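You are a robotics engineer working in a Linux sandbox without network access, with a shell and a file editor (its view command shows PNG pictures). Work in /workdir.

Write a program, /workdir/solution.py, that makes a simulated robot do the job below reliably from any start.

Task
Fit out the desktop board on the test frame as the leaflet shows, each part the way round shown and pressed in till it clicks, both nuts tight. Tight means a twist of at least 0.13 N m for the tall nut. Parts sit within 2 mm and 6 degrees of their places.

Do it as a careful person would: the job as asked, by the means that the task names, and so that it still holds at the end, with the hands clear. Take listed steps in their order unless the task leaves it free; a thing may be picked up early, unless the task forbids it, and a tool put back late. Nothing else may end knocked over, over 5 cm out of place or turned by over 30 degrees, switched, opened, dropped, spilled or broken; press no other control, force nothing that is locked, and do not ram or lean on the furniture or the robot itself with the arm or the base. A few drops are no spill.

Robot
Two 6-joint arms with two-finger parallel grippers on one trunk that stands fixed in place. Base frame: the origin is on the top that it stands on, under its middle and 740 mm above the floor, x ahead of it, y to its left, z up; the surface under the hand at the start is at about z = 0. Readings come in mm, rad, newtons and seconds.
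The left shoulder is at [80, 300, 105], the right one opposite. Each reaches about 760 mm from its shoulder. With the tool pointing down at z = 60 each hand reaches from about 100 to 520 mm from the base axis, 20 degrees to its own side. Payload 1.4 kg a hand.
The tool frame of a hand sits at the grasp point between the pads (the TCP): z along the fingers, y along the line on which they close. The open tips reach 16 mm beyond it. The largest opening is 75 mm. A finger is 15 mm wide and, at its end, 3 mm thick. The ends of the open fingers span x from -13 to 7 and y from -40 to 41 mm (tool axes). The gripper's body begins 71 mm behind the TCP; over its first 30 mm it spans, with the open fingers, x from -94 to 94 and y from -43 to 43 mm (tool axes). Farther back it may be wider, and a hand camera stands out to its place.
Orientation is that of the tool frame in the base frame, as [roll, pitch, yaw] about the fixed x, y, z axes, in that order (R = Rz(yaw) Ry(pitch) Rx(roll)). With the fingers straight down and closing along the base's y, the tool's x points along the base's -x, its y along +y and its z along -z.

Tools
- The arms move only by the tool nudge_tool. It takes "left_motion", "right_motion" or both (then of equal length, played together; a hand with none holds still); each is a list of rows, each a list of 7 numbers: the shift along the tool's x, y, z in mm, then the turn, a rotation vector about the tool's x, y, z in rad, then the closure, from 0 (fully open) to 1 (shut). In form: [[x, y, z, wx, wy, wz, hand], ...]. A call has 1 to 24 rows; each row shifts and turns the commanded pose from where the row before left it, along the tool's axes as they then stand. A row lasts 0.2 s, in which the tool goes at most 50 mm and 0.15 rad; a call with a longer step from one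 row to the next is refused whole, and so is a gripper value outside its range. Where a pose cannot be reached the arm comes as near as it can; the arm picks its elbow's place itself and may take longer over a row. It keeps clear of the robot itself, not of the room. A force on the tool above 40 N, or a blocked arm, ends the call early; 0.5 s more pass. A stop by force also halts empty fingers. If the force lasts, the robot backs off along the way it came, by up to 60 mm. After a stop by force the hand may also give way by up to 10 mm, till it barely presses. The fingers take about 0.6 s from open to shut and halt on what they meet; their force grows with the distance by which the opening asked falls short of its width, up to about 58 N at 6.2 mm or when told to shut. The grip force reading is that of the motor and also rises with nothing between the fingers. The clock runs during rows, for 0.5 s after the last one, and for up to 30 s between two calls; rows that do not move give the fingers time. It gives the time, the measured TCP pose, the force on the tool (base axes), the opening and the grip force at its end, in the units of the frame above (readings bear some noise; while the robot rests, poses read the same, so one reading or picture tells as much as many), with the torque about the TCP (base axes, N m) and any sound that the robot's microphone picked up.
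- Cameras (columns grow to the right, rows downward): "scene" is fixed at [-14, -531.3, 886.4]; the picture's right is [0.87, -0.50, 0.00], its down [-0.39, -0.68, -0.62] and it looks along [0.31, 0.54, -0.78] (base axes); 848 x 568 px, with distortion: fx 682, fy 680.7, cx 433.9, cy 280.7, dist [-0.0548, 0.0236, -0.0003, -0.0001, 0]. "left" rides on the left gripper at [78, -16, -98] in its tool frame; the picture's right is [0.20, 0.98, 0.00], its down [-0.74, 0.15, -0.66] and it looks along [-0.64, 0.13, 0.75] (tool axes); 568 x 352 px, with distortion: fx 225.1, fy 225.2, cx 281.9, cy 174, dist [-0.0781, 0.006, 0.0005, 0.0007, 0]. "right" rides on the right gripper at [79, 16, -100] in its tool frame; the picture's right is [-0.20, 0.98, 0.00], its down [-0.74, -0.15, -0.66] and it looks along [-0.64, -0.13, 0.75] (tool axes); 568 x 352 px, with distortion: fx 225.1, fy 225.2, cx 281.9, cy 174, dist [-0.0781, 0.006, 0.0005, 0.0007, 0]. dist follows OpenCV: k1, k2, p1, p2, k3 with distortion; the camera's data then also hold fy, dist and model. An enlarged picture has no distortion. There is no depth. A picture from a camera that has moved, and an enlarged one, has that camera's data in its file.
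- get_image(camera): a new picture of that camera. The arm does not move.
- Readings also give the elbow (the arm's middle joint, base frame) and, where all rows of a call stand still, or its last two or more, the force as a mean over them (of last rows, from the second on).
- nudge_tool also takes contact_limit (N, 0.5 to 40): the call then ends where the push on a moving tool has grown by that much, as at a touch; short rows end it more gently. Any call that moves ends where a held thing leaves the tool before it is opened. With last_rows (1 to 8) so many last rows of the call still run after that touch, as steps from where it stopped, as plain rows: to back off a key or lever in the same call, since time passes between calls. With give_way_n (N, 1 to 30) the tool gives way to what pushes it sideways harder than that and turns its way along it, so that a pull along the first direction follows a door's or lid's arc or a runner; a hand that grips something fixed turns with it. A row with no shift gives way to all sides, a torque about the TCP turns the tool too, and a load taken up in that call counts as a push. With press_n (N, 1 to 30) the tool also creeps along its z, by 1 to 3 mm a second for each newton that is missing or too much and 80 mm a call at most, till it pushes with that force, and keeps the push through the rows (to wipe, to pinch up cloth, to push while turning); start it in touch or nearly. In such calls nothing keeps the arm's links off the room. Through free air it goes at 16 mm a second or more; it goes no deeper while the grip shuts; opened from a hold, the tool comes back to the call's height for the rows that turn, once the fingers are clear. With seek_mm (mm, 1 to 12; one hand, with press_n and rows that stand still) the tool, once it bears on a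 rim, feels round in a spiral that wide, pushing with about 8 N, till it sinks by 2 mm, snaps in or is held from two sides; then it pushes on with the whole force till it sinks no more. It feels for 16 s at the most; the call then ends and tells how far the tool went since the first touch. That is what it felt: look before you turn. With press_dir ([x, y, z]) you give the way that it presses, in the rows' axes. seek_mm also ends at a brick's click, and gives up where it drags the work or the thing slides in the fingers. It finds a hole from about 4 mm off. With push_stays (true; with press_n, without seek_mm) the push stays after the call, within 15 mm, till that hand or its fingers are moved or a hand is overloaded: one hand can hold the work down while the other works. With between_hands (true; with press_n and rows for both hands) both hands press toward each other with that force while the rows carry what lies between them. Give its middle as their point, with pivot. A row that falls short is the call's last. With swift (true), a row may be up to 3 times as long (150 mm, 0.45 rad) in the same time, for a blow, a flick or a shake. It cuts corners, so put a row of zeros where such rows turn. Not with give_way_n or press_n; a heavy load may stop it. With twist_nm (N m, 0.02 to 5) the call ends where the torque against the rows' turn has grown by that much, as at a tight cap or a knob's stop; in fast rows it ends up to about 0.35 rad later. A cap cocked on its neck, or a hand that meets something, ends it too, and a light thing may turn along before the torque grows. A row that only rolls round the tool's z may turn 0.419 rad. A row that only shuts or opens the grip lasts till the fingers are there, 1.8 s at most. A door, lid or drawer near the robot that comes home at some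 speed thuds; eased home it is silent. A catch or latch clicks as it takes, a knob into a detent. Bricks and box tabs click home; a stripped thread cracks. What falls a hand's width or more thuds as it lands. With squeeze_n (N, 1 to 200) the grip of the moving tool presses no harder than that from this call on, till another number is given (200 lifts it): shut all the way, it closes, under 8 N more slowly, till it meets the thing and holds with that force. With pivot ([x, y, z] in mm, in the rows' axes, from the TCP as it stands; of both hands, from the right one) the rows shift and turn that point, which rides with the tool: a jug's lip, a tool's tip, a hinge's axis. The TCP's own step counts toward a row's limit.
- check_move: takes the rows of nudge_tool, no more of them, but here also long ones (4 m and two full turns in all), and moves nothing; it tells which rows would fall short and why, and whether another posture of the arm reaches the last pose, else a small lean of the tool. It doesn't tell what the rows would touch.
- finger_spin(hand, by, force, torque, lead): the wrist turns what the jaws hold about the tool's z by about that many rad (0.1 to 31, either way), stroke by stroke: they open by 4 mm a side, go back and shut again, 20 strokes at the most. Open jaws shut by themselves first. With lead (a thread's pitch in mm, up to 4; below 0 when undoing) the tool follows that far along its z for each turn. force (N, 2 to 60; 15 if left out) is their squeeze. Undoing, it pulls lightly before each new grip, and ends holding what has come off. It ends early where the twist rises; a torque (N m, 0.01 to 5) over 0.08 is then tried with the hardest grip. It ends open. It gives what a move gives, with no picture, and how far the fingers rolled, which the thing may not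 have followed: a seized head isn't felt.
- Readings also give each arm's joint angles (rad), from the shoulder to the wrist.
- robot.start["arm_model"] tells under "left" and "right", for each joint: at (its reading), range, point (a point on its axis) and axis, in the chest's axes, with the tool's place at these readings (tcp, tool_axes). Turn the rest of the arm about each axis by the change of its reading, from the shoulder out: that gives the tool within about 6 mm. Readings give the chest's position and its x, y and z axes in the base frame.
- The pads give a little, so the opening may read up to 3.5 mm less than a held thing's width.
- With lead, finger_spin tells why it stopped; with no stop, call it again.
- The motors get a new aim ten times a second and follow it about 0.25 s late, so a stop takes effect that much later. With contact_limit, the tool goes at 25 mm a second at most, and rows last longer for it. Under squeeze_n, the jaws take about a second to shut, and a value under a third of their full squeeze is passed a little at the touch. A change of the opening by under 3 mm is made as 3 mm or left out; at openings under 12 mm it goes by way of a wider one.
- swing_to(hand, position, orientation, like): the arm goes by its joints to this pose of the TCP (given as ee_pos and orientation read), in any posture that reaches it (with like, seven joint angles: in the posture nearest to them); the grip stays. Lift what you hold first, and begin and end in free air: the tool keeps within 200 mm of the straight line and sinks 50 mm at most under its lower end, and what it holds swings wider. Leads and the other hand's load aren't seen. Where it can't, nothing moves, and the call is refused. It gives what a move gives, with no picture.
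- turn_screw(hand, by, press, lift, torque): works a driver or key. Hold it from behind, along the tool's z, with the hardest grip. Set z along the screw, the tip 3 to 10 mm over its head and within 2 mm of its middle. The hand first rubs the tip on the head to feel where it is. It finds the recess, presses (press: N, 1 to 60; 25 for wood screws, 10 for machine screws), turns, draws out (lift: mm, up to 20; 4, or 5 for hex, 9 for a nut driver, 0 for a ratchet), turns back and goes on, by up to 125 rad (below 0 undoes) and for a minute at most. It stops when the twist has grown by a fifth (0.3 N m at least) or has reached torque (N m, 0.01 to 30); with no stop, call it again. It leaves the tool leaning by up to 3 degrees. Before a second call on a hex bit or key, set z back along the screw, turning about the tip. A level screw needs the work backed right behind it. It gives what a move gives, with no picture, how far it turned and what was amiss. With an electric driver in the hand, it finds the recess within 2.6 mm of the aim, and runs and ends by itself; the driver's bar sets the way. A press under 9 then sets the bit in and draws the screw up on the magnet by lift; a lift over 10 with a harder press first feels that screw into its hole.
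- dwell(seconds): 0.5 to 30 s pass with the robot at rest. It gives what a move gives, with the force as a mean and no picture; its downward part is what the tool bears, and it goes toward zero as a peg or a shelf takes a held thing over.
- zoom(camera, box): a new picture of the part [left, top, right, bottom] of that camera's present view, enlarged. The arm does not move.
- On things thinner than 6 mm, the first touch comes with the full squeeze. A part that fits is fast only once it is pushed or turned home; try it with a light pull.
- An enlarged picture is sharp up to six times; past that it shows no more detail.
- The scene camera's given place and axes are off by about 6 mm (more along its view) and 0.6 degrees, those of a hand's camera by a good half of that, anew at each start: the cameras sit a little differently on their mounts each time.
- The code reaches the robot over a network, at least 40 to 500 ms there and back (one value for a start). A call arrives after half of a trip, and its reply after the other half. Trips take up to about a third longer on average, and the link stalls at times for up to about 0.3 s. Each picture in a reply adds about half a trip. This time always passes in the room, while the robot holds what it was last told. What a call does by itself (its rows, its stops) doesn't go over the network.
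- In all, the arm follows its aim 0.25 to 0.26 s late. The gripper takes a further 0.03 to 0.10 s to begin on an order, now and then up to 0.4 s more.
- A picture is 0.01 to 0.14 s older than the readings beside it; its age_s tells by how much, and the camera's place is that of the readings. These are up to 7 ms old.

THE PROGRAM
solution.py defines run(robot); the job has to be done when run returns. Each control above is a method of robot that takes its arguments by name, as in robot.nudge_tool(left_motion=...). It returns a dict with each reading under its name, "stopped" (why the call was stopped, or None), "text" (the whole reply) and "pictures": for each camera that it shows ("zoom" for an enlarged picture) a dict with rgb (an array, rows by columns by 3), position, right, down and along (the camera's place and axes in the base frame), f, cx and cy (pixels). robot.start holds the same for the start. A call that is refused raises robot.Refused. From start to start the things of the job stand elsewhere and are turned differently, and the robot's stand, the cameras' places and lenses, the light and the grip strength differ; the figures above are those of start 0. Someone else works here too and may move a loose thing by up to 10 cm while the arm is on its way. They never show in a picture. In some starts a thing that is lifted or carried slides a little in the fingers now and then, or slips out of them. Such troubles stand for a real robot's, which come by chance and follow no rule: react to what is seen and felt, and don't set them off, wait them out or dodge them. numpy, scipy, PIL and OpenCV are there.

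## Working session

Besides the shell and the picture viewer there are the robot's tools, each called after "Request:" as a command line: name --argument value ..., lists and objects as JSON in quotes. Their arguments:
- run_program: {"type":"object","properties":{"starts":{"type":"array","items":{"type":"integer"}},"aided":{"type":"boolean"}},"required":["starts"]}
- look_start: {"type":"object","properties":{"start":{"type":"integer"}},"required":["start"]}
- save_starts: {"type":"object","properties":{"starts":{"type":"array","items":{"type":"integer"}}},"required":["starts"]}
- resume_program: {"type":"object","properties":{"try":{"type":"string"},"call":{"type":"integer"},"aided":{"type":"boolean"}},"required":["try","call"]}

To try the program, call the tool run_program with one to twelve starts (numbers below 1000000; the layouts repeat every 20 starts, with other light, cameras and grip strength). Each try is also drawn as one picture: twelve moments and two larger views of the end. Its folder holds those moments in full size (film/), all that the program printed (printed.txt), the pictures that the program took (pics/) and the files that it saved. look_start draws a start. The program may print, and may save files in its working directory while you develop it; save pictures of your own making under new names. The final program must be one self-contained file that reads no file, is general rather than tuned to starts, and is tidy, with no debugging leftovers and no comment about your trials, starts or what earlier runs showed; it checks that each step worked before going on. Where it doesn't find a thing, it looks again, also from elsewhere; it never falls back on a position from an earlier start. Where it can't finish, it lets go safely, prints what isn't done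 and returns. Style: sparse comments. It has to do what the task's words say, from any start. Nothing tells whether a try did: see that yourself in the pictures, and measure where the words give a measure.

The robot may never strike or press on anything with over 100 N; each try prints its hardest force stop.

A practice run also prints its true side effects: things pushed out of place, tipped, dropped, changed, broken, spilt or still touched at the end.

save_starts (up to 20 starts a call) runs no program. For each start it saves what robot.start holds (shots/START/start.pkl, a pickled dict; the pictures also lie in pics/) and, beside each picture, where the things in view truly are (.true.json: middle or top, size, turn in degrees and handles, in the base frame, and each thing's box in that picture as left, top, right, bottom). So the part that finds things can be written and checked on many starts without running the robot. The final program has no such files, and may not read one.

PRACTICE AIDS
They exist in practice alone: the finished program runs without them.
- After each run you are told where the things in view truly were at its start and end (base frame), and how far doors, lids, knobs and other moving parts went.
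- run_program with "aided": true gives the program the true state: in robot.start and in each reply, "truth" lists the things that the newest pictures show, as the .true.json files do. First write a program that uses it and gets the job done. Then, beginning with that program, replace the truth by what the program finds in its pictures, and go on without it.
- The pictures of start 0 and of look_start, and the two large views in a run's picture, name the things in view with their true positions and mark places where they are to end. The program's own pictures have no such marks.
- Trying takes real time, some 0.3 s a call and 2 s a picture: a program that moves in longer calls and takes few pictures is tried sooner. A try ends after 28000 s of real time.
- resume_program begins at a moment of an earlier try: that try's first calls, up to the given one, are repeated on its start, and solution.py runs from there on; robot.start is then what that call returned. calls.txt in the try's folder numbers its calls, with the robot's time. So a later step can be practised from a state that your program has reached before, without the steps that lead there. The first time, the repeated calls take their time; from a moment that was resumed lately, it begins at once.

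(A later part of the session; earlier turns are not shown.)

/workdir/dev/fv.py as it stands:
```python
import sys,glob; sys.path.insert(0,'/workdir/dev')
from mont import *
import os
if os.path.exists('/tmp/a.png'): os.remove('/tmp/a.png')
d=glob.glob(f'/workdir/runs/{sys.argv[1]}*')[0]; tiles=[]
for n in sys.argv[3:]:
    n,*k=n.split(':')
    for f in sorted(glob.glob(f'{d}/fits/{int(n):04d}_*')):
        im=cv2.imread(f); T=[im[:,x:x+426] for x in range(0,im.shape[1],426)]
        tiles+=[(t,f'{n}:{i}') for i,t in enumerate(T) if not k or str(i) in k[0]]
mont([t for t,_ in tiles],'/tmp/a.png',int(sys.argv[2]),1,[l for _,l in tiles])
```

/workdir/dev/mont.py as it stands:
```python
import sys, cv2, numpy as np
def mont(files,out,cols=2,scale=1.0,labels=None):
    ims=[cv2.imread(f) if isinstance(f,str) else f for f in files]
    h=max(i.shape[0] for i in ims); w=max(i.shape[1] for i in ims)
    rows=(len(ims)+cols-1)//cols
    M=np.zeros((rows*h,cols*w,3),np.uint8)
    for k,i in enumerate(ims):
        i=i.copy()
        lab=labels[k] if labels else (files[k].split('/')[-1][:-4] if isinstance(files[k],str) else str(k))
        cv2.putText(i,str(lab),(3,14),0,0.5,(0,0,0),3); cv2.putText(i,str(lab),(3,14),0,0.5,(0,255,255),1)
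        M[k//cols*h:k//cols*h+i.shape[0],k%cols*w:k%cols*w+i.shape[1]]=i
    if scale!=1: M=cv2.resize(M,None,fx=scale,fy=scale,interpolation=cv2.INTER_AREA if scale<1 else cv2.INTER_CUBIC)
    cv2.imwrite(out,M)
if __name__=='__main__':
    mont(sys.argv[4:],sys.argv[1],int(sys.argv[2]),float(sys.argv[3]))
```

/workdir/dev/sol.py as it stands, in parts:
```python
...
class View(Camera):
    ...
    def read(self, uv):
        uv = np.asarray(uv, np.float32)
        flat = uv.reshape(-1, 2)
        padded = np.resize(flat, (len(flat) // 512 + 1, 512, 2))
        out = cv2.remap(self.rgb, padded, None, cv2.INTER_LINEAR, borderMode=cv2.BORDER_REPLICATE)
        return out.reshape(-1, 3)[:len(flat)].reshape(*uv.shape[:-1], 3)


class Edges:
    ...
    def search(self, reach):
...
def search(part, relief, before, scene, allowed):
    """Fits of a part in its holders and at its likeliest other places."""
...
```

```bash
cd /workdir; python3 dev/lg.py 028_start67 935 985 | cut -c1-200; python3 dev/lg.py 028_start69 955 1060 | cut -c1-200; python3 dev/lg.py 028_start71 880 920 | cut -c1-200;  python3 dev/lg.py 028_start68 205 245 | cut -c1-200; python3 dev/lg.py 028_start77 195 240 | cut -c1-200
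```

```text
935 e0.69 a0.81 c0.66 seat(-0.1 0.3 6.0 1.1 -0.2 0.1)
936 r 16 P8} tip (68.1 -36.5 36.5) F (-6 -3 5) open 8.0 G54  
937 r 8 P14} tip (68.0 -36.5 32.0) F (1 1 13) open 8.0 G54  {'heard': 'snap'}
938 r 6 P1} tip (68.3 -36.1 33.0) F (-5 -3 3) open 8.0 G54  
938 -- let_go boot stick | r jaws 25.1
944 e0.78 a0.82 c0.70 seat(0.0 -0.2 0.1 -0.4 -0.4 0.3)
944 ## ok boot stick 0.2 0.2 0.6 k1
944 ## > beeper
949 inspect beeper e0.73 c0.67 t0.73 at (39.8 -163.0 -14.5) z (0.74 0.68 0.00)
949 plan beeper 4.8 ['r tip(0 3 18) z(0.0 1.0 -0.0) w12', 'l tip(0 -0 5) z(0.0 -0.0 1.0) w10.8', 'r tip(1 1 13) z(0.2 0.1 -1.0) w12']
949 -- grasp beeper | r jaws 27.9 | e0.73 a0.92 c0.7 | e0.71 a0.89 c0.7 | r jaws 9.9 G54
957 ## beeper: the beeper has slipped out of the fingers
957 -- withdraw  | r jaws 10.1 | -- look_near beeper | spot beep(40 -162 -18)+6
976 inspect beeper e0.68 c0.70 t0.68 at (40.0 -164.2 -14.4) z (0.75 0.66 -0.02)
980 inspect beeper e0.73 c0.70 t0.73 at (39.6 -163.7 -14.2) z (0.75 0.67 -0.00)
980 plan beeper 5.9 ['r tip(1 3 18) z(0.3 1.0 0.0) w12', 'l tip(0 -0 5) z(0.0 -0.0 1.0) w10.8', 'r tip(1 -0 13) z(0.3 -0.1 -1.0) w12']
980 -- grasp beeper | r jaws 27.9 | e0.83 a0.87 c0.6 | e0.83 a0.86 c0.7

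956 e0.78 a0.76 c0.75 seat(0.0 -0.0 0.4 0.5 -0.2 0.2)
956 ## ok boot stick 0.1 0.5 0.5 k1
956 ## > beeper
961 inspect beeper e0.81 c0.53 t0.81 at (120.9 -357.2 -15.9) z (-0.29 0.96 0.01)
961 plan beeper 5.6 ['r tip(-1 -2 0) z(-0.3 -0.9 -0.3) w10.8', 'l tip(1 2 14) z(0.1 0.5 -0.9) w12']
961 -- grasp beeper | r jaws 21.0 | e0.71 a0.95 c0.5 | e0.77 a0.88 c0.5 | r jaws 2.9 G50 | e0.79 c0.6 | plan beeper inf None | -- lay_down beeper
970 plan beeper 4.0 ['r tip(0 -4 16) z(0.0 -1.0 -0.3) w12', 'l tip(0 -0 5) z(0.0 -0.0 1.0) w10.8', 'r tip(0 0 13) z(0.0 0.0 -1.0) w12']
972 -- let_go beeper | r jaws 27.1
974 ## beeper: the beeper has to be gripped anew
974 -- withdraw 
982 inspect beeper e0.85 c0.58 t0.85 at (-14.7 -239.5 -14.1) z (0.49 0.87 -0.02)
982 plan beeper 4.5 ['r tip(-1 -3 18) z(-0.3 -1.0 -0.0) w12', 'l tip(-0 -0 5) z(-0.0 -0.0 1.0) w10.8', 'r tip(0 0 13) z(0.0 0.0 -1.0) w12']
982 -- grasp beeper | r jaws 27.1 | e0.86 c0.6 | e0.82 c0.7 | r jaws 11.3 G51 | e0.87 c0.6
991 plan beeper 3.8 ['r tip(-1 -3 18) z(-0.3 -1.0 0.0) w12', 'l tip(-0 -0 5) z(-0.0 -0.0 1.0) w10.8', 'r tip(0 0 13) z(0.0 0.0 -1.0) w12']
991 -- hand_over beeper | l jaws 22.5 | e0.82 c0.5 | e0.84 c0.5 | l jaws 5.2 G50 | r jaws 25.4 | e0.77 c0.5
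1004 plan beeper 1.7 ['l tip(-0 -1 6) z(0.0 0.0 1.0) w10.8', 'r tip(0 0 13) z(0.0 0.0 -1.0) w12']
1004 -- hand_over beeper | r jaws 25.4 | e0.62 c0.5 | e0.68 c0.6 | r jaws 11.5 G50 | l jaws 17.0 | e0.75 c0.5
1018 plan beeper -0.5 ['r tip(-1 2 14) z(-0.0 0.0 -1.0) w12']
1018 -- hover beeper
1021 ## beeper: the beeper has slipped out of the fingers
1021 -- withdraw  | r jaws 10.1 | -- look_near beeper | spot beep(-107 140 1)+6
1040 inspect beeper e0.84 c0.62 t0.84 at (-107.1 140.0 0.4) z (0.00 -0.00 -1.00)
1040 plan beeper 2.0 ['l tip(-0 -0 6) z(-0.0 -0.0 1.0) w10.8', 'r tip(0 0 13) z(0.0 0.0 -1.0) w12']
1040 -- grasp beeper | l jaws 27.1 | e0.76 a0.85 c0.6 | e0.77 a0.86 c0.6 | l jaws 2.9 G50 | e0.76 c0.6
1049 plan beeper 1.8 ['l tip(-0 -1 7) z(0.0 0.0 1.0) w10.8', 'r tip(0 0 13) z(0.0 0.0 -1.0) w12']
1049 -- hand_over beeper | r jaws 23.9 | e0.69 c0.5 | e0.66 c0.6 | r jaws 11.5 G50 | l jaws 17.0

882 e0.78 a0.72 c0.75 seat(0.1 0.0 0.8 0.7 -0.2 0.1)
882 ## ok boot stick 0.1 0.9 0.7 k1
882 ## > beeper
887 inspect beeper e0.84 c0.50 t0.84 at (-11.3 -285.0 -15.5) z (-0.79 -0.61 0.02)
887 plan beeper 4.4 ['r tip(1 -2 1) z(0.3 -1.0 0.0) w10.8', 'l tip(-1 2 14) z(-0.1 0.5 -0.9) w12']
887 -- grasp beeper | r jaws 25.0 | e0.79 a0.74 c0.4 | e0.75 a0.82 c0.6 | r jaws 3.0 G57 | e0.76 c0.6
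896 plan beeper 3.5 ['r tip(1 -4 1) z(0.2 -1.0 0.0) w10.8', 'l tip(1 2 14) z(0.1 0.5 -0.9) w12']
896 -- hand_over beeper | l jaws 23.8 | e0.80 c0.6 | e0.78 c0.7 | l jaws 11.4 G57 | r jaws 17.1 | e0.84 c0.5
909 plan beeper 0.4 ['l tip(1 3 12) z(0.1 0.5 -0.8) w12']
909 -- hover beeper
912 e0.83 a0.00 c0.64 seat(-4.7 -1.6 31.6 0.0 0.6 -0.3)
917 e0.83 a0.86 c0.73 seat(-3.1 -1.2 29.5 -0.1 0.4 9.9)
917 ## beeper: the beeper has shifted in the fingers
917 -- withdraw 

205 l 8 P14} tip (8.3 -25.2 21.6) F (0 3 13) open 53.5 G50  
206 l 6 P1} tip (8.7 -25.7 23.0) F (-4 7 3) open 53.5 G50  
206 -- let_go cooler | l jaws 69.5
212 e0.80 a0.79 c0.74 seat(0.7 -0.6 0.2 -0.0 0.0 -0.0)
212 ## ok cooler 0.9 0.3 0.0 k0 | ## > nut
217 inspect nut e0.87 c0.69 t0.87 at (-73.6 388.6 -25.6) z (0.90 0.43 0.11)
217 plan nut 3.9 ['l tip(3 -0 13) z(1.0 -0.0 0.0) w11', 'r tip(0 0 31) z(0.0 0.0 -1.0) w17.8']
217 -- grasp nut | l jaws 16.7 | e0.92 a0.94 c0.7 | e0.91 a0.95 c0.6 | l jaws 7.3 G52
225 ## nut: the nut has slipped out of the fingers
225 -- withdraw  | l jaws 9.9 | -- look_near nut | spot nut(-68 385 -23)+6
242 inspect nut e0.93 c0.70 t0.93 at (-67.9 385.1 -23.4) z (0.93 0.36 0.10)
242 plan nut inf None | -- move_aside nut | -- grasp nut | l jaws 24.0 | e0.94 a0.92 c0.7

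202 spot nut(-146 326 -17)+6
206 inspect nut e0.88 c0.62 t0.88 at (-148.1 325.5 -15.9) z (0.35 -0.93 0.09)
206 plan nut 4.5 ['l tip(3 -1 4) z(0.9 -0.3 -0.3) w11', 'r tip(0 0 31) z(0.0 0.0 -1.0) w17.8']
206 -- grasp nut | l jaws 20.8 | e0.89 a0.67 c0.6 | e0.87 a0.52 c0.5 | l jaws 9.0 G50 | e0.88 c0.3
216 plan nut 2.1 ['l tip(3 -1 4) z(0.9 -0.2 -0.3) w11', 'r tip(0 0 31) z(0.0 0.0 -1.0) w17.8']
216 -- hand_over nut
218 ## nut: the nut has slipped out of the fingers
218 -- withdraw  | l jaws 9.9 | -- look_near nut | spot nut(-43 183 -10)+6
234 inspect nut e0.90 c0.61 t0.90 at (-42.8 182.1 -3.2) z (-0.72 0.65 -0.24)
234 plan nut 3.0 ['l tip(3 -3 23) z(0.7 -0.7 0.3) w11', 'r tip(0 0 31) z(0.0 0.0 -1.0) w17.8']
234 -- grasp nut | l jaws 21.1 | e0.91 a0.95 c0.6 | e0.91 a0.94 c0.5
```

```bash
cd /workdir; cat > /tmp/w7.py <<'E'
import sys,re,glob
for d in sorted(sum((glob.glob(f'/workdir/runs/{r}*') for r in sys.argv[1:]),[])):
    L=open(d+'/log.txt').read().split('\n')
    for i,l in enumerate(L):
        m=re.search('-- (grasp|hand_over) (nut|beeper)',l)
        if m:
            pl=next(x for x in L[i::-1] if 'plan '+m[2] in x)
            gs=re.findall(r"'([^']*)'",pl); g=gs[m[1]=='hand_over'] if len(gs)>(m[1]=='hand_over') else 'aside w0'
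            j=next((k for k in range(i,i+9) if "squeeze_n': 200" in L[k]),None)
            if j is None: continue
            o=float(re.search(r'open ([\d.]+)',L[j])[1]); w=float(g.split('w')[-1])
            nxt=next((x for x in L[j:] if re.search('slipped|not between|squeeze|let_go',x) and x is not L[j]),'')
            bad='slipped' in nxt or 'not between' in nxt
            if w!=10.8 and w and o<w-1.15 or bad: print(d[-11:],l.split()[0],m[1],m[2],g,re.sub('.*F ','F',L[j]),'SLIP' if bad else '')
E
python3 /tmp/w7.py 025 026 028; python3 dev/fv.py 028_start67 4 949 952 954; cp /tmp/a.png /tmp/b.png;  python3 dev/fv.py 028_start68 4 217 220 222; python3 -c "
import cv2,numpy as np
cv2.imwrite('/tmp/a.png',np.vstack([cv2.imread('/tmp/b.png'),cv2.imread('/tmp/a.png')]))"
```

```text
025_start20 [183 grasp nut l tip(3 -1 13) z(1.0 -0.3 0.0) w11 F(1 1 1) open 8.6 G58   
025_start20 [192 hand_over nut r tip(0 0 31) z(0.0 0.0 -1.0) w17.8 F(0 -0 0) open 14.6 G58   
025_start20 [363 grasp nut r tip(3 -1 4) z(0.9 -0.3 -0.3) w11 F(-2 -6 -0) open 9.1 G58   
025_start20 [373 hand_over nut l tip(0 0 31) z(0.0 0.0 -1.0) w17.8 F(-2 3 -0) open 15.1 G58   
025_start21 [187 grasp nut l tip(3 -0 13) z(1.0 -0.0 0.0) w11 F(-1 -2 1) open 8.6 G55   
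025_start21 [196 hand_over nut r tip(0 0 31) z(0.0 0.0 -1.0) w17.8 F(0 0 0) open 15.4 G55   
025_start21 [365 grasp nut l tip(4 -0 13) z(1.0 -0.0 0.0) w11 F(-2 0 2) open 8.6 G55   
025_start21 [374 hand_over nut r tip(0 0 31) z(0.0 0.0 -1.0) w17.8 F(-0 -0 1) open 15.4 G55   
025_start24 [172 grasp nut l tip(1 -3 13) z(0.3 -1.0 0.0) w11 F(-1 -0 2) open 8.7 G54   
025_start24 [181 hand_over nut r tip(0 0 31) z(0.0 0.0 -1.0) w17.8 F(-1 -1 0) open 14.8 G54   
025_start24 [335 grasp nut l tip(3 2 13) z(0.9 0.5 0.0) w11 F(-0 0 1) open 8.7 G54   
025_start24 [344 hand_over nut r tip(0 0 31) z(0.0 0.0 -1.0) w17.8 F(-0 -1 0) open 15.6 G54   
025_start30 [161 grasp nut l tip(3 -1 13) z(1.0 -0.3 0.0) w11 F(-2 3 0) open 8.6 G50   
025_start30 [170 hand_over nut r tip(0 0 31) z(0.0 0.0 -1.0) w17.8 F(0 -0 1) open 14.7 G50   
025_start30 [359 grasp nut l tip(4 1 37) z(0.9 0.3 -0.3) w17.8 F(-1 1 1) open 15.0 G50   
025_start30 [369 hand_over nut r tip(0 8 13) z(0.0 1.0 -0.0) w11 F(-1 -1 1) open 9.0 G50   
025_start30 [382 hand_over nut l tip(0 0 31) z(0.0 0.0 -1.0) w17.8 F(0 0 0) open 15.7 G49   
025_start32 [156 grasp nut l tip(3 -0 13) z(1.0 -0.0 0.0) w11 F(1 0 1) open 8.5 G52   
025_start32 [165 hand_over nut r tip(0 0 31) z(0.0 0.0 -1.0) w17.8 F(1 -1 1) open 15.4 G52   
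025_start32 [322 grasp nut l tip(3 -0 13) z(1.0 -0.0 0.0) w11 F(-1 3 0) open 8.6 G52   
025_start32 [332 hand_over nut r tip(0 0 31) z(0.0 0.0 -1.0) w17.8 F(-2 -2 0) open 14.7 G52   
025_start33 [152 grasp nut l tip(2 -4 14) z(0.5 -0.8 0.3) w11 F(-3 0 1) open 9.0 G55   
025_start33 [161 hand_over nut r tip(0 0 31) z(0.0 0.0 -1.0) w17.8 F(0 -0 0) open 15.4 G55   
025_start33 [348 grasp nut l tip(3 -2 13) z(0.9 -0.5 0.0) w11 F(-1 1 3) open 9.0 G55   
025_start33 [357 hand_over nut r tip(0 0 31) z(0.0 0.0 -1.0) w17.8 F(-1 -0 2) open 15.4 G55   
025_start34 [152 grasp nut l tip(3 1 4) z(0.9 0.3 -0.3) w11 F(3 0 1) open 8.8 G60   
025_start34 [161 hand_over nut r tip(0 0 31) z(0.0 0.0 -1.0) w17.8 F(0 -1 0) open 15.6 G60   
025_start34 [327 grasp nut l tip(3 1 13) z(1.0 0.3 0.0) w11 F(0 -0 1) open 8.8 G59   
025_start34 [336 hand_over nut r tip(0 0 31) z(0.0 0.0 -1.0) w17.8 F(-1 -2 0) open 15.6 G55   
025_start35 [174 grasp nut l tip(3 -0 13) z(1.0 -0.0 0.0) w11 F(-1 -1 -0) open 8.7 G59   
025_start35 [184 hand_over nut r tip(0 0 31) z(0.0 0.0 -1.0) w17.8 F(1 1 0) open 14.8 G59   
025_start35 [354 grasp nut l tip(4 -0 37) z(1.0 -0.0 -0.3) w17.8 F(-2 -1 -0) open 14.6 G59   
025_start35 [364 hand_over nut r tip(-2 1 21) z(-0.3 0.1 1.0) w11 F(1 -1 2) open 9.0 G59   
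025_start35 [377 hand_over nut l tip(0 0 31) z(0.0 0.0 -1.0) w17.8 F(0 0 0) open 15.4 G59   
025_start37 [484 grasp nut l tip(3 -0 13) z(1.0 -0.0 0.0) w11 F(-1 -0 1) open 8.4 G49   
025_start37 [493 hand_over nut r tip(0 0 31) z(0.0 0.0 -1.0) w17.8 F(0 0 0) open 15.6 G46   
025_start37 [1472 hand_over beeper l tip(0 0 13) z(0.0 0.0 -1.0) w12 F(0 -1 0) open 11.4 G50   SLIP
025_start38 [270 grasp nut l tip(3 1 5) z(1.0 0.3 0.0) w11 F(1 -2 1) open 8.9 G52   
025_start38 [279 hand_over nut r tip(0 0 31) z(0.0 0.0 -1.0) w17.8 F(-1 -1 0) open 15.2 G52   
025_start38 [437 grasp nut l tip(4 -0 37) z(1.0 -0.0 -0.3) w17.8 F(-3 -0 -0) open 15.2 G52   
025_start38 [447 hand_over nut r tip(1 4 20) z(0.1 0.5 0.9) w11 F(-2 -1 -1) open 9.2 G52   
025_start38 [460 hand_over nut l tip(0 0 31) z(0.0 0.0 -1.0) w17.8 F(1 -1 1) open 15.5 G52   
026_start41 [191 grasp nut l tip(3 -1 13) z(1.0 -0.3 0.0) w11 F(-2 1 2) open 8.6 G55   
026_start41 [200 hand_over nut r tip(0 0 31) z(0.0 0.0 -1.0) w17.8 F(-0 -1 1) open 14.8 G55   
026_start41 [365 grasp nut l tip(3 2 13) z(0.9 0.5 0.0) w11 F(-0 -0 1) open 8.6 G55   
026_start41 [374 hand_over nut r tip(0 0 31) z(0.0 0.0 -1.0) w17.8 F(0 0 0) open 14.8 G55   
026_start42 [176 grasp nut l tip(3 1 14) z(0.8 0.5 0.3) w11 F(-0 -1 2) open 8.9 G55   
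026_start42 [185 hand_over nut r tip(0 0 31) z(0.0 0.0 -1.0) w17.8 F(-2 -2 0) open 15.5 G55   
026_start42 [356 grasp nut l tip(3 1 23) z(0.9 0.2 0.3) w11 F(1 -0 0) open 8.6 G55   
026_start42 [365 hand_over nut r tip(0 0 31) z(0.0 0.0 -1.0) w17.8 F(-0 -1 0) open 15.2 G54   
026_start43 [185 grasp nut l tip(4 -1 38) z(1.0 -0.3 0.0) w17.8 F(0 -0 -0) open 14.8 G50   
026_start43 [195 hand_over nut r tip(1 4 20) z(0.1 0.5 0.9) w11 F(-1 -0 -0) open 8.7 G50   
026_start43 [208 hand_over nut l tip(0 0 31) z(0.0 0.0 -1.0) w17.8 F(0 -0 0) open 14.8 G50   
026_start43 [379 grasp nut l tip(3 -0 21) z(1.0 -0.0 -0.3) w11 F(1 0 1) open 8.4 G50   
026_start43 [389 hand_over nut r tip(-1 0 8) z(-0.5 0.1 0.9) w11 F(-1 -2 -1) open 9.5 G50   
026_start43 [403 hand_over nut l tip(0 0 31) z(0.0 0.0 -1.0) w17.8 F(-2 1 0) open 16.0 G46   
026_start44 [161 grasp nut l tip(3 -0 13) z(1.0 -0.0 0.0) w11 F(-1 0 0) open 8.7 G54   
026_start44 [170 hand_over nut r tip(0 0 31) z(0.0 0.0 -1.0) w17.8 F(0 -0 1) open 15.4 G54   
026_start44 [339 grasp nut l tip(3 1 13) z(1.0 0.3 0.0) w11 F(-0 0 1) open 8.7 G54   
026_start44 [348 hand_over nut r tip(0 0 31) z(0.0 0.0 -1.0) w17.8 F(-1 -1 -0) open 14.8 G54   
026_start45 [194 grasp nut l tip(3 1 14) z(0.9 0.2 0.3) w11 F(-0 1 2) open 8.7 G57   
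026_start45 [203 hand_over nut r tip(0 0 31) z(0.0 0.0 -1.0) w17.8 F(0 0 -0) open 15.6 G57   
026_start45 [503 grasp nut r tip(2 -2 14) z(0.6 -0.6 0.5) w11 F(0 -1 1) open 8.6 G58   
026_start45 [513 hand_over nut l tip(0 0 31) z(0.0 0.0 -1.0) w17.8 F(0 -0 0) open 15.4 G56   
026_start46 [147 grasp nut l tip(4 1 14) z(0.9 0.2 0.3) w11 F(-1 0 -0) open 9.4 G54   
026_start46 [156 hand_over nut r tip(0 0 31) z(0.0 0.0 -1.0) w17.8 F(-0 -1 0) open 15.1 G54   
026_start46 [315 grasp nut l tip(3 -0 12) z(1.0 -0.0 -0.3) w11 F(-1 2 1) open 8.6 G54   
026_start46 [325 hand_over nut r tip(0 0 31) z(0.0 0.0 -1.0) w17.8 F(0 0 0) open 14.8 G54   
026_start52 [514 grasp nut l tip(3 -1 13) z(1.0 -0.3 0.0) w11 F(0 0 1) open 8.5 G52   
026_start52 [523 hand_over nut r tip(0 0 31) z(0.0 0.0 -1.0) w17.8 F(-0 -0 -0) open 14.8 G52   
026_start52 [679 grasp nut l tip(3 -0 14) z(1.0 -0.0 0.3) w11 F(1 -1 3) open 8.8 G52   
026_start52 [689 hand_over nut r tip(0 0 31) z(0.0 0.0 -1.0) w17.8 F(1 -0 2) open 15.0 G52   
026_start56 [179 grasp nut l tip(4 -2 13) z(0.9 -0.5 0.0) w11 F(-2 1 0) open 8.6 G54   
026_start56 [188 hand_over nut r tip(0 0 31) z(0.0 0.0 -1.0) w17.8 F(-0 -0 0) open 14.9 G54   
026_start56 [360 grasp nut l tip(3 -3 36) z(0.6 -0.6 -0.5) w17.8 F(-2 -1 0) open 15.8 G52   
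026_start56 [371 hand_over nut r tip(1 4 20) z(0.1 0.5 0.9) w11 F(-1 -1 -0) open 8.9 G54   
026_start56 [384 hand_over nut l tip(0 0 31) z(0.0 0.0 -1.0) w17.8 F(1 0 0) open 15.6 G54   
026_start56 [958 grasp beeper aside w0 F(0 -1 20) open 0.0 G39   SLIP
026_start57 [156 grasp nut l tip(3 -1 4) z(0.9 -0.3 -0.3) w11 F(-2 1 1) open 8.9 G50   
026_start57 [166 hand_over nut r tip(0 0 31) z(0.0 0.0 -1.0) w17.8 F(1 1 0) open 15.1 G50   
026_start57 [340 grasp nut l tip(2 -2 13) z(0.7 -0.7 0.0) w11 F(1 1 0) open 8.7 G50   
026_start57 [349 hand_over nut r tip(0 0 31) z(0.0 0.0 -1.0) w17.8 F(-0 0 0) open 15.7 G48   
026_start57 [816 grasp beeper r tip(-1 2 5) z(-0.2 0.9 0.3) w10.8 F(-1 -0 2) open 0.0 G38   SLIP
026_start59 [153 grasp nut l tip(2 1 24) z(0.7 0.4 0.5) w11 F(-3 -4 10) open 8.6 G60   
026_start59 [162 hand_over nut r tip(0 0 31) z(0.0 0.0 -1.0) w17.8 F(2 2 2) open 14.7 G60   
026_start59 [325 grasp nut l tip(3 -2 5) z(0.9 -0.5 0.0) w11 F(3 1 0) open 8.6 G60   
026_start59 [334 hand_over nut r tip(0 0 31) z(0.0 0.0 -1.0) w17.8 F(2 1 1) open 14.7 G60   
028_start61 [157 grasp nut l tip(3 -0 13) z(1.0 -0.0 0.0) w11 F(-1 1 1) open 8.7 G55   
028_start61 [166 hand_over nut r tip(0 0 31) z(0.0 0.0 -1.0) w17.8 F(-0 -0 -0) open 15.3 G56   
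028_start61 [321 grasp nut l tip(3 -2 13) z(0.9 -0.5 0.0) w11 F(1 -1 1) open 8.7 G55   
028_start61 [330 hand_over nut r tip(0 0 31) z(0.0 0.0 -1.0) w17.8 F(0 -0 0) open 15.6 G52   
028_start65 [158 grasp nut l tip(3 -0 14) z(1.0 -0.0 0.3) w11 F(-1 1 2) open 8.7 G57   
028_start65 [167 hand_over nut r tip(0 0 31) z(0.0 0.0 -1.0) w17.8 F(-1 -1 0) open 14.8 G57   
028_start65 [332 grasp nut r tip(2 -1 14) z(0.7 -0.4 0.5) w11 F(1 3 1) open 8.7 G56   
028_start65 [342 hand_over nut l tip(0 0 31) z(0.0 0.0 -1.0) w17.8 F(0 -0 0) open 14.8 G57   
028_start67 [169 grasp nut l tip(3 1 13) z(1.0 0.3 0.0) w11 F(-2 0 2) open 8.4 G55   
028_start67 [178 hand_over nut r tip(0 0 31) z(0.0 0.0 -1.0) w17.8 F(-2 2 2) open 15.4 G54   
028_start67 [343 grasp nut l tip(3 -1 13) z(1.0 -0.3 0.0) w11 F(0 -0 1) open 8.7 G54   
028_start67 [352 hand_over nut r tip(0 0 31) z(0.0 0.0 -1.0) w17.8 F(1 -1 0) open 14.8 G54   
028_start67 [949 grasp beeper r tip(0 3 18) z(0.0 1.0 -0.0) w12 F(2 -0 13) open 9.9 G54   SLIP
028_start68 [217 grasp nut l tip(3 -0 13) z(1.0 -0.0 0.0) w11 F(0 2 16) open 7.3 G52   SLIP
028_start68 [260 grasp nut l tip(3 -2 13) z(0.9 -0.5 0.0) w11 F(3 -1 0) open 8.6 G51   
028_start68 [269 hand_over nut r tip(0 0 31) z(0.0 0.0 -1.0) w17.8 F(-0 -3 -0) open 14.7 G51   
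028_start68 [422 grasp nut l tip(2 2 13) z(0.7 0.7 0.0) w11 F(3 -2 1) open 8.8 G51   
028_start68 [432 hand_over nut r tip(0 0 31) z(0.0 0.0 -1.0) w17.8 F(0 0 0) open 14.7 G51   
028_start69 [178 grasp nut l tip(3 -1 12) z(0.9 -0.3 -0.3) w11 F(-0 1 1) open 8.6 G50   
028_start69 [187 hand_over nut r tip(0 0 31) z(0.0 0.0 -1.0) w17.8 F(-0 -0 0) open 14.7 G49   
028_start69 [352 grasp nut l tip(4 -0 12) z(1.0 -0.0 -0.3) w11 F(2 1 1) open 8.6 G50   
028_start69 [361 hand_over nut r tip(0 0 31) z(0.0 0.0 -1.0) w17.8 F(0 2 -0) open 14.7 G50   
028_start69 [1004 hand_over beeper r tip(0 0 13) z(0.0 0.0 -1.0) w12 F(1 -1 -1) open 11.5 G50   SLIP
028_start70 [161 grasp nut l tip(3 -1 13) z(1.0 -0.3 0.0) w11 F(0 -0 2) open 8.8 G50   
028_start70 [170 hand_over nut r tip(0 0 31) z(0.0 0.0 -1.0) w17.8 F(-0 0 1) open 14.7 G50   
028_start70 [350 grasp nut l tip(4 -0 37) z(1.0 -0.0 -0.3) w17.8 F(-1 1 0) open 15.0 G50   
028_start70 [360 hand_over nut r tip(1 4 20) z(0.1 0.5 0.9) w11 F(-1 0 0) open 9.1 G50   
028_start70 [373 hand_over nut l tip(0 0 31) z(0.0 0.0 -1.0) w17.8 F(-1 0 1) open 15.4 G50   
028_start71 [167 grasp nut r tip(6 -0 34) z(0.9 -0.0 -0.5) w17.8 F(1 0 0) open 14.8 G57   
028_start71 [177 hand_over nut l tip(0 8 13) z(0.0 1.0 -0.0) w11 F(-3 3 0) open 8.8 G57   
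028_start71 [191 hand_over nut r tip(0 0 31) z(0.0 0.0 -1.0) w17.8 F(0 1 1) open 15.5 G56   
028_start71 [367 grasp nut l tip(3 1 23) z(0.9 0.2 0.3) w11 F(2 0 1) open 8.7 G57   
028_start71 [376 hand_over nut r tip(0 0 31) z(0.0 0.0 -1.0) w17.8 F(-1 -0 -0) open 14.7 G56   
028_start72 [181 grasp nut l tip(3 -0 5) z(1.0 -0.0 0.0) w11 F(-1 3 0) open 8.6 G52   
028_start72 [191 hand_over nut r tip(0 0 31) z(0.0 0.0 -1.0) w17.8 F(0 0 -0) open 15.0 G51   
028_start72 [363 grasp nut l tip(3 -1 13) z(1.0 -0.3 0.0) w11 F(-2 0 1) open 9.0 G52   
028_start72 [372 hand_over nut r tip(0 0 31) z(0.0 0.0 -1.0) w17.8 F(0 -0 0) open 15.0 G52   
028_start75 [164 grasp nut l tip(3 1 13) z(1.0 0.3 0.0) w11 F(-2 -2 1) open 8.6 G59   
028_start75 [174 hand_over nut r tip(0 0 31) z(0.0 0.0 -1.0) w17.8 F(-1 -1 0) open 14.7 G59   
028_start75 [333 grasp nut l tip(5 -5 38) z(0.7 -0.7 0.0) w17.8 F(-1 0 -0) open 14.7 G59   
028_start75 [343 hand_over nut r tip(-2 2 17) z(-0.4 0.4 0.9) w11 F(4 -2 1) open 8.6 G59   
028_start75 [356 hand_over nut l tip(0 0 31) z(0.0 0.0 -1.0) w17.8 F(1 -0 0) open 15.5 G58   
028_start77 [206 grasp nut l tip(3 -1 4) z(0.9 -0.3 -0.3) w11 F(3 -2 6) open 9.0 G50   SLIP
028_start77 [234 grasp nut l tip(3 -3 23) z(0.7 -0.7 0.3) w11 F(0 -2 -0) open 9.3 G50   
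028_start77 [243 hand_over nut r tip(0 0 31) z(0.0 0.0 -1.0) w17.8 F(-1 -3 1) open 15.8 G46   
028_start77 [405 grasp nut l tip(3 -2 13) z(0.9 -0.5 0.0) w11 F(-2 0 2) open 8.7 G50   
028_start77 [414 hand_over nut r tip(0 0 31) z(0.0 0.0 -1.0) w17.8 F(-0 0 -0) open 14.9 G50   
```

```bash
cd /workdir; wc -l src/*.py; cat solution.py; cat dev/build.py; df -h /workdir | tail -1
```

```text
   255 src/a_geom.py
   126 src/b_models.py
   213 src/c_parts.py
   239 src/d_vision.py
   231 src/e_find.py
   193 src/f_arm.py
   308 src/g_rig.py
   110 src/h_survey.py
   170 src/i_plan.py
   179 src/j_handle.py
   212 src/k_fit.py
   247 src/l_job.py
  2483 total
import sys; sys.path.insert(0,'/workdir/dev')
from full import run
import glob,sys
def source(upto='z'):
    return ''.join(open(f).read() for f in sorted(glob.glob('/workdir/src/[a-z]_*.py')) if f.split('/')[-1][0]<=upto)
if __name__=='__main__':
    s=source(); open('/workdir/dev/sol.py','w').write(s)
    if len(sys.argv)>1 and sys.argv[1]=='final': open('/workdir/solution.py','w').write(s)
/dev/vda        252G  8.6G   73G  11% /
```

```bash
cd /workdir; cat src/l_job.py
```

```text
# ---------------------------------------------------------------- the job

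ATTEMPTS = 8
BENCH_AREA, WIDE_AREA = np.array([(-240, -460), (160, 460)]), np.array([(-290, -540), (210, 540)])
WIDE_LOOKS = ((-190, 0, 280, (0.2, 0.2, 1), 0), (90, 120, 280, (-0.3, 0, 1), 0), (70, 330, 280, (-0.3, 0, 1), 0),
              (-60, 480, 280, (0, 0, 1), 0), (-210, 170, 260, (0.3, 0, 1), 0))


class Job(Fitter):
    """Finds the parts and fits them in the leaflet's order."""

    def __init__(self, robot):
        super().__init__(robot)
        self.things, self.first_views = [kind() for kind in KINDS], None
        for k, part in enumerate(self.things):
            part.seat = shift(part.seats[KINDS[:k].count(type(part))])

    def spot(self, parts, views, area):
        """Notes the likeliest places of parts that the views show, the big ones first."""
        relief, before = Relief(views, *area), self.first_views and Relief(self.first_views, *area)
        allowed = np.float32(bool(before) | (ground(relief.P[..., 0], relief.P[..., 1]) < 0))
        self.first_views = self.first_views or views
        for part in parts:
            part.T = None
        for part in sorted(parts, key=lambda part: -np.prod(part.shape.high - part.shape.low)):
            part.guesses = []
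            fits = [fit for fit in search(part, relief, before, self.around(part), allowed) if fit.quality > 0.25]
            for fit in sorted(fits, key=lambda fit: -fit.quality * 0.6 ** sum(part.same(fit.T, T) for T in part.rejected)):
                if not any(part.same(fit.T, T) for T in part.guesses):
                    part.guesses.append(fit.T)
            part.T, *part.guesses = part.guesses[:7] or [None]
            part.lost = False

    def look_near(self, part):
        """Searches around the place where a part was last."""
        if part.T is not None:
            p = part.T[:3, 3]
            arm = self.nearer_arm(p)
            self.park(arm.other)
            looks = [(p[0] + 45 * u, 45 * v - arm.side * p[1], 260, (u / 4, v / 4, 1), 0.6 * u * v) for u, v in CORNERS]
            self.spot([part], self.survey(arm, looks), np.clip(p[:2] + [[-170], [170]], *WIDE_AREA))

    def look_everywhere(self, _):
        views = []
        for arm in self.arms:
            self.park(arm.other)
            views += self.survey(arm, BOARD_LOOKS + AREA_LOOKS + WIDE_LOOKS)
        self.spot([part for part in self.things if not (part.planted or part.holder)], views, WIDE_AREA)

    def look_under(self, part):
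        """Moves the lying card that is likeliest to hide a part, and searches where it lay."""
        cards = [card for card in self.things if card.shape.radius > max(part.shape.radius, 35) and card.T is not None
                 and abs(card.T[2, 2]) < 0.7 and card.source is None and not card.planted]
        if cards:
            card = min(cards, key=lambda c: part.T is not None and clearance(part.outline(), [(c.shape, c.T)], 900))
            if self.confirm(card, DOUBTFUL) and self.move_aside(card):
                part.T = card.source @ shift(card.shape.centre)
                self.look_near(part)

    def confirm(self, part, enough):
        """Looks closely at the part's likeliest places, till it is seen at one."""
        best = 0.0, part.T, None
        for T in [part.T] * (part.T is not None and not part.lost) + part.guesses:
            if best[0] < SURE and clearance(app(T, part.shape.centre)[None], self.loose(part), 1) > -1:
                part.T, part.lost = T, False
                with suppress(Trouble):
                    fit = self.inspect(part)
                    part.rejected += [T] * int(fit.trust < DOUBTFUL)
                    best = max(best, (fit.trust, settled(part, rigid(fit.T)), fit.spread), key=lambda found: found[0])
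        part.guesses, part.lost = [], best[0] < enough
        _, part.T, part.spread = best
        return not part.lost

    def locate(self, part):
        """Searches ever more widely for a part, and is content with an ever less certain sight of it."""
        if self.confirm(part, SURE):
            return
        for look, enough in ((self.look_near, 0.62), (self.look_everywhere, DOUBTFUL), (self.look_under, DOUBTFUL),
                             (self.look_under, DOUBTFUL)):
            look(part)
            if self.confirm(part, enough):
                return
        raise Trouble(f"the {part.name} is not to be found")

    def neighbours(self, part):
        """The loose parts that lie on a part, and those that lie near it."""
        P, others = app(part.T, part.shape.cloud(part.shape.radius / 6)), []
        for other in self.things:
            if other.T is not None and not (other is part or other.done or other.lost):
                others.append((clearance(P, [(other.shape, other.T)], 40), other))
        near = [other for room, other in sorted(others, key=lambda other: other[0]) if room < 40]
        above = pose(DOWN, P.mean(0) + 2000 * EZ)
        return [o for o in near if self.hidden(above, P, [(o.shape, o.T)]) > 0.06], near

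    def move_aside(self, part, lenient=False):
        """Lays a part somewhere handier, if any grip on it is to be had."""
        options = [(cost, arm, grip) for arm in self.arms
                   for cost, grip in self.options(arm, part, part.T, part.grips, False, 8, lenient)]
        part.source = part.T
        for _, arm, grip in sorted(options, key=lambda option: option[0]):
            if next(self.lodgings(arm, part, grip), None) is not None:
                self.pick(part, arm, grip)
                self.lay_down(part)
                return True
        return False

    def fetch(self, part):
        """Picks a part up; what is in the way of that is moved first."""
        for _ in range(4):
            over, near = self.neighbours(part)
            chain = None if over else self.plan(part, part.T)
            if chain:
                return self.pick(part, *chain[0])
            if over or not self.move_aside(part):
                moved = any(self.confirm(other, DOUBTFUL) and self.move_aside(other) for other in over + near)
                if not (moved or self.move_aside(part, True)):
                    break
            self.locate(part)
        raise Trouble(f"no hand can pick the {part.name} up")

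    def bring(self, part):
        """Passes a held part on till it is held for fitting, and sets it into its socket."""
        for _ in range(6):
            chain = self.plan(part)
            if not chain or len(chain) == 1:
                break
            self.hand_over(part, chain[1][1])
        if not chain or len(chain) > 1:
            self.lay_down(part)
            raise Trouble(f"the {part.name} has to be gripped anew")
        self.hover(part)
        self.insert(part)
        if part.first_push and not part.clicks:
            self.push(part, part.holder, part.first_push)
        self.let_go(part)

    def height(self, part):
        """How far a part in its socket stands above its seat."""
        aside, above, lean = self.watch(part, 2.5)
        if not (part.entered() or part.clicks and aside < 2.2 and lean < 0.14):
            raise Trouble(f"the {part.name} is not in its socket")
        return above

    def drive_home(self, part):
        """Presses a part that stands in its socket till it has clicked and is seen to be down and upright."""
        holds = part.holds or [None]
        for k in range(4 * len(holds)):
            down = self.height(part) < (2.2 if part.done or k >= len(holds) else 1.3)
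            if down and (part.clicks or not part.snaps) and (part.askew() < ASKEW or not part.holds):
                return
            most = 22 if part.clicks or not part.snaps else 30 if not part.pushes else 40 if part.pushes < 5 else 50
            if grips := holds[part.pushes % len(holds)]:
                self.shove(part, grips, most)
            else:
                self.poke(part, most)
            part.pushes += 1
        if self.height(part) > (2.2 if part.clicks else 0.7):
            raise Trouble(f"the {part.name} does not go home")

    def withdraw(self):
        """Frees the arms after a mishap: an empty hand opens a little and backs out, a full one lifts."""
        for arm in sorted(self.arms, key=lambda arm: bool(arm.load)):
            arm.shunned.append(arm.q)
            with suppress(Trouble):
                if arm.load and arm.load.planted:
                    self.let_go(arm.load)
                elif arm.load:
                    if self.posture(arm).cloud[:, 2].min() < 25:
                        self.line(arm, shift(0, 0, LIFT) @ arm.tool, 6)
                else:
                    if arm.closure == 1:
                        self.jaws(arm, min(arm.opening + 10, OPEN))
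                    posture = self.posture(arm)
                    if min(posture.room(self.scene(), 15), posture.apart(self.posture(arm.other), 15)) < 15:
                        self.line(arm, arm.tool @ shift(0, 0, -STANDOFF), 6)

    def attempt(self, part):
        for arm in self.arms:
            if arm.load:
                self.check_hold(arm.load)
            if arm.load not in (None, part):
                self.lay_down(arm.load)
        if not (part.holder or part.planted and self.stands(part)):
            part.planted = False
            self.locate(part)
            part.planted = part.entered() and (self.stands(part) or part.done)
            if not part.planted:
                part.clicks, part.done = 0, False
                self.fetch(part)
        if part.holder:
            self.bring(part)
        if isinstance(part, Nut):
            self.tighten(part)
        else:
            self.drive_home(part)

    def fit(self, part):
        self.current, self.left.shunned, self.right.shunned = part, [], []
        if isinstance(part, Fan) and not part.done:
            cooler = next(thing for thing in self.things if isinstance(thing, Cooler))
            with suppress(Trouble):
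                self.stands(cooler)
            part.seat = shift(*cooler.T[:2, 3], part.seat[2, 3])
        for _ in range(ATTEMPTS):
            try:
                self.attempt(part)
                part.done = True
                return
            except (Trouble, ValueError) as trouble:
                print(f"{part.name}: {trouble}")
                self.withdraw()
                with suppress(Trouble):
                    self.follow_board()
        part.done = False
        raise Trouble(f"the {part.name} could not be fitted")

    def work(self):
        """Fits all parts, and then looks over those that click, which later work may have disturbed."""
        self.spot(self.things, self.calibrate(), BENCH_AREA)
        for part in self.things:
            self.fit(part)
        for part in self.things:
            if part.snaps:
                self.fit(part)

    def clear_hands(self):
        self.withdraw()
        for arm in self.arms:
            with suppress(Trouble):
                if arm.load:
                    self.lay_down(arm.load)
        for arm in self.arms * 2:
            with suppress(Trouble):
                self.park(arm)


def run(robot):
    job = Job(robot)
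    try:
        job.work()
    except Trouble as trouble:
        print(f"Stopped: {trouble}.")
    job.clear_hands()
    undone = [part.name for part in job.things if not part.done]
    print("Not done: " + ", ".join(undone) + "." if undone else "The board is fitted out.")
```

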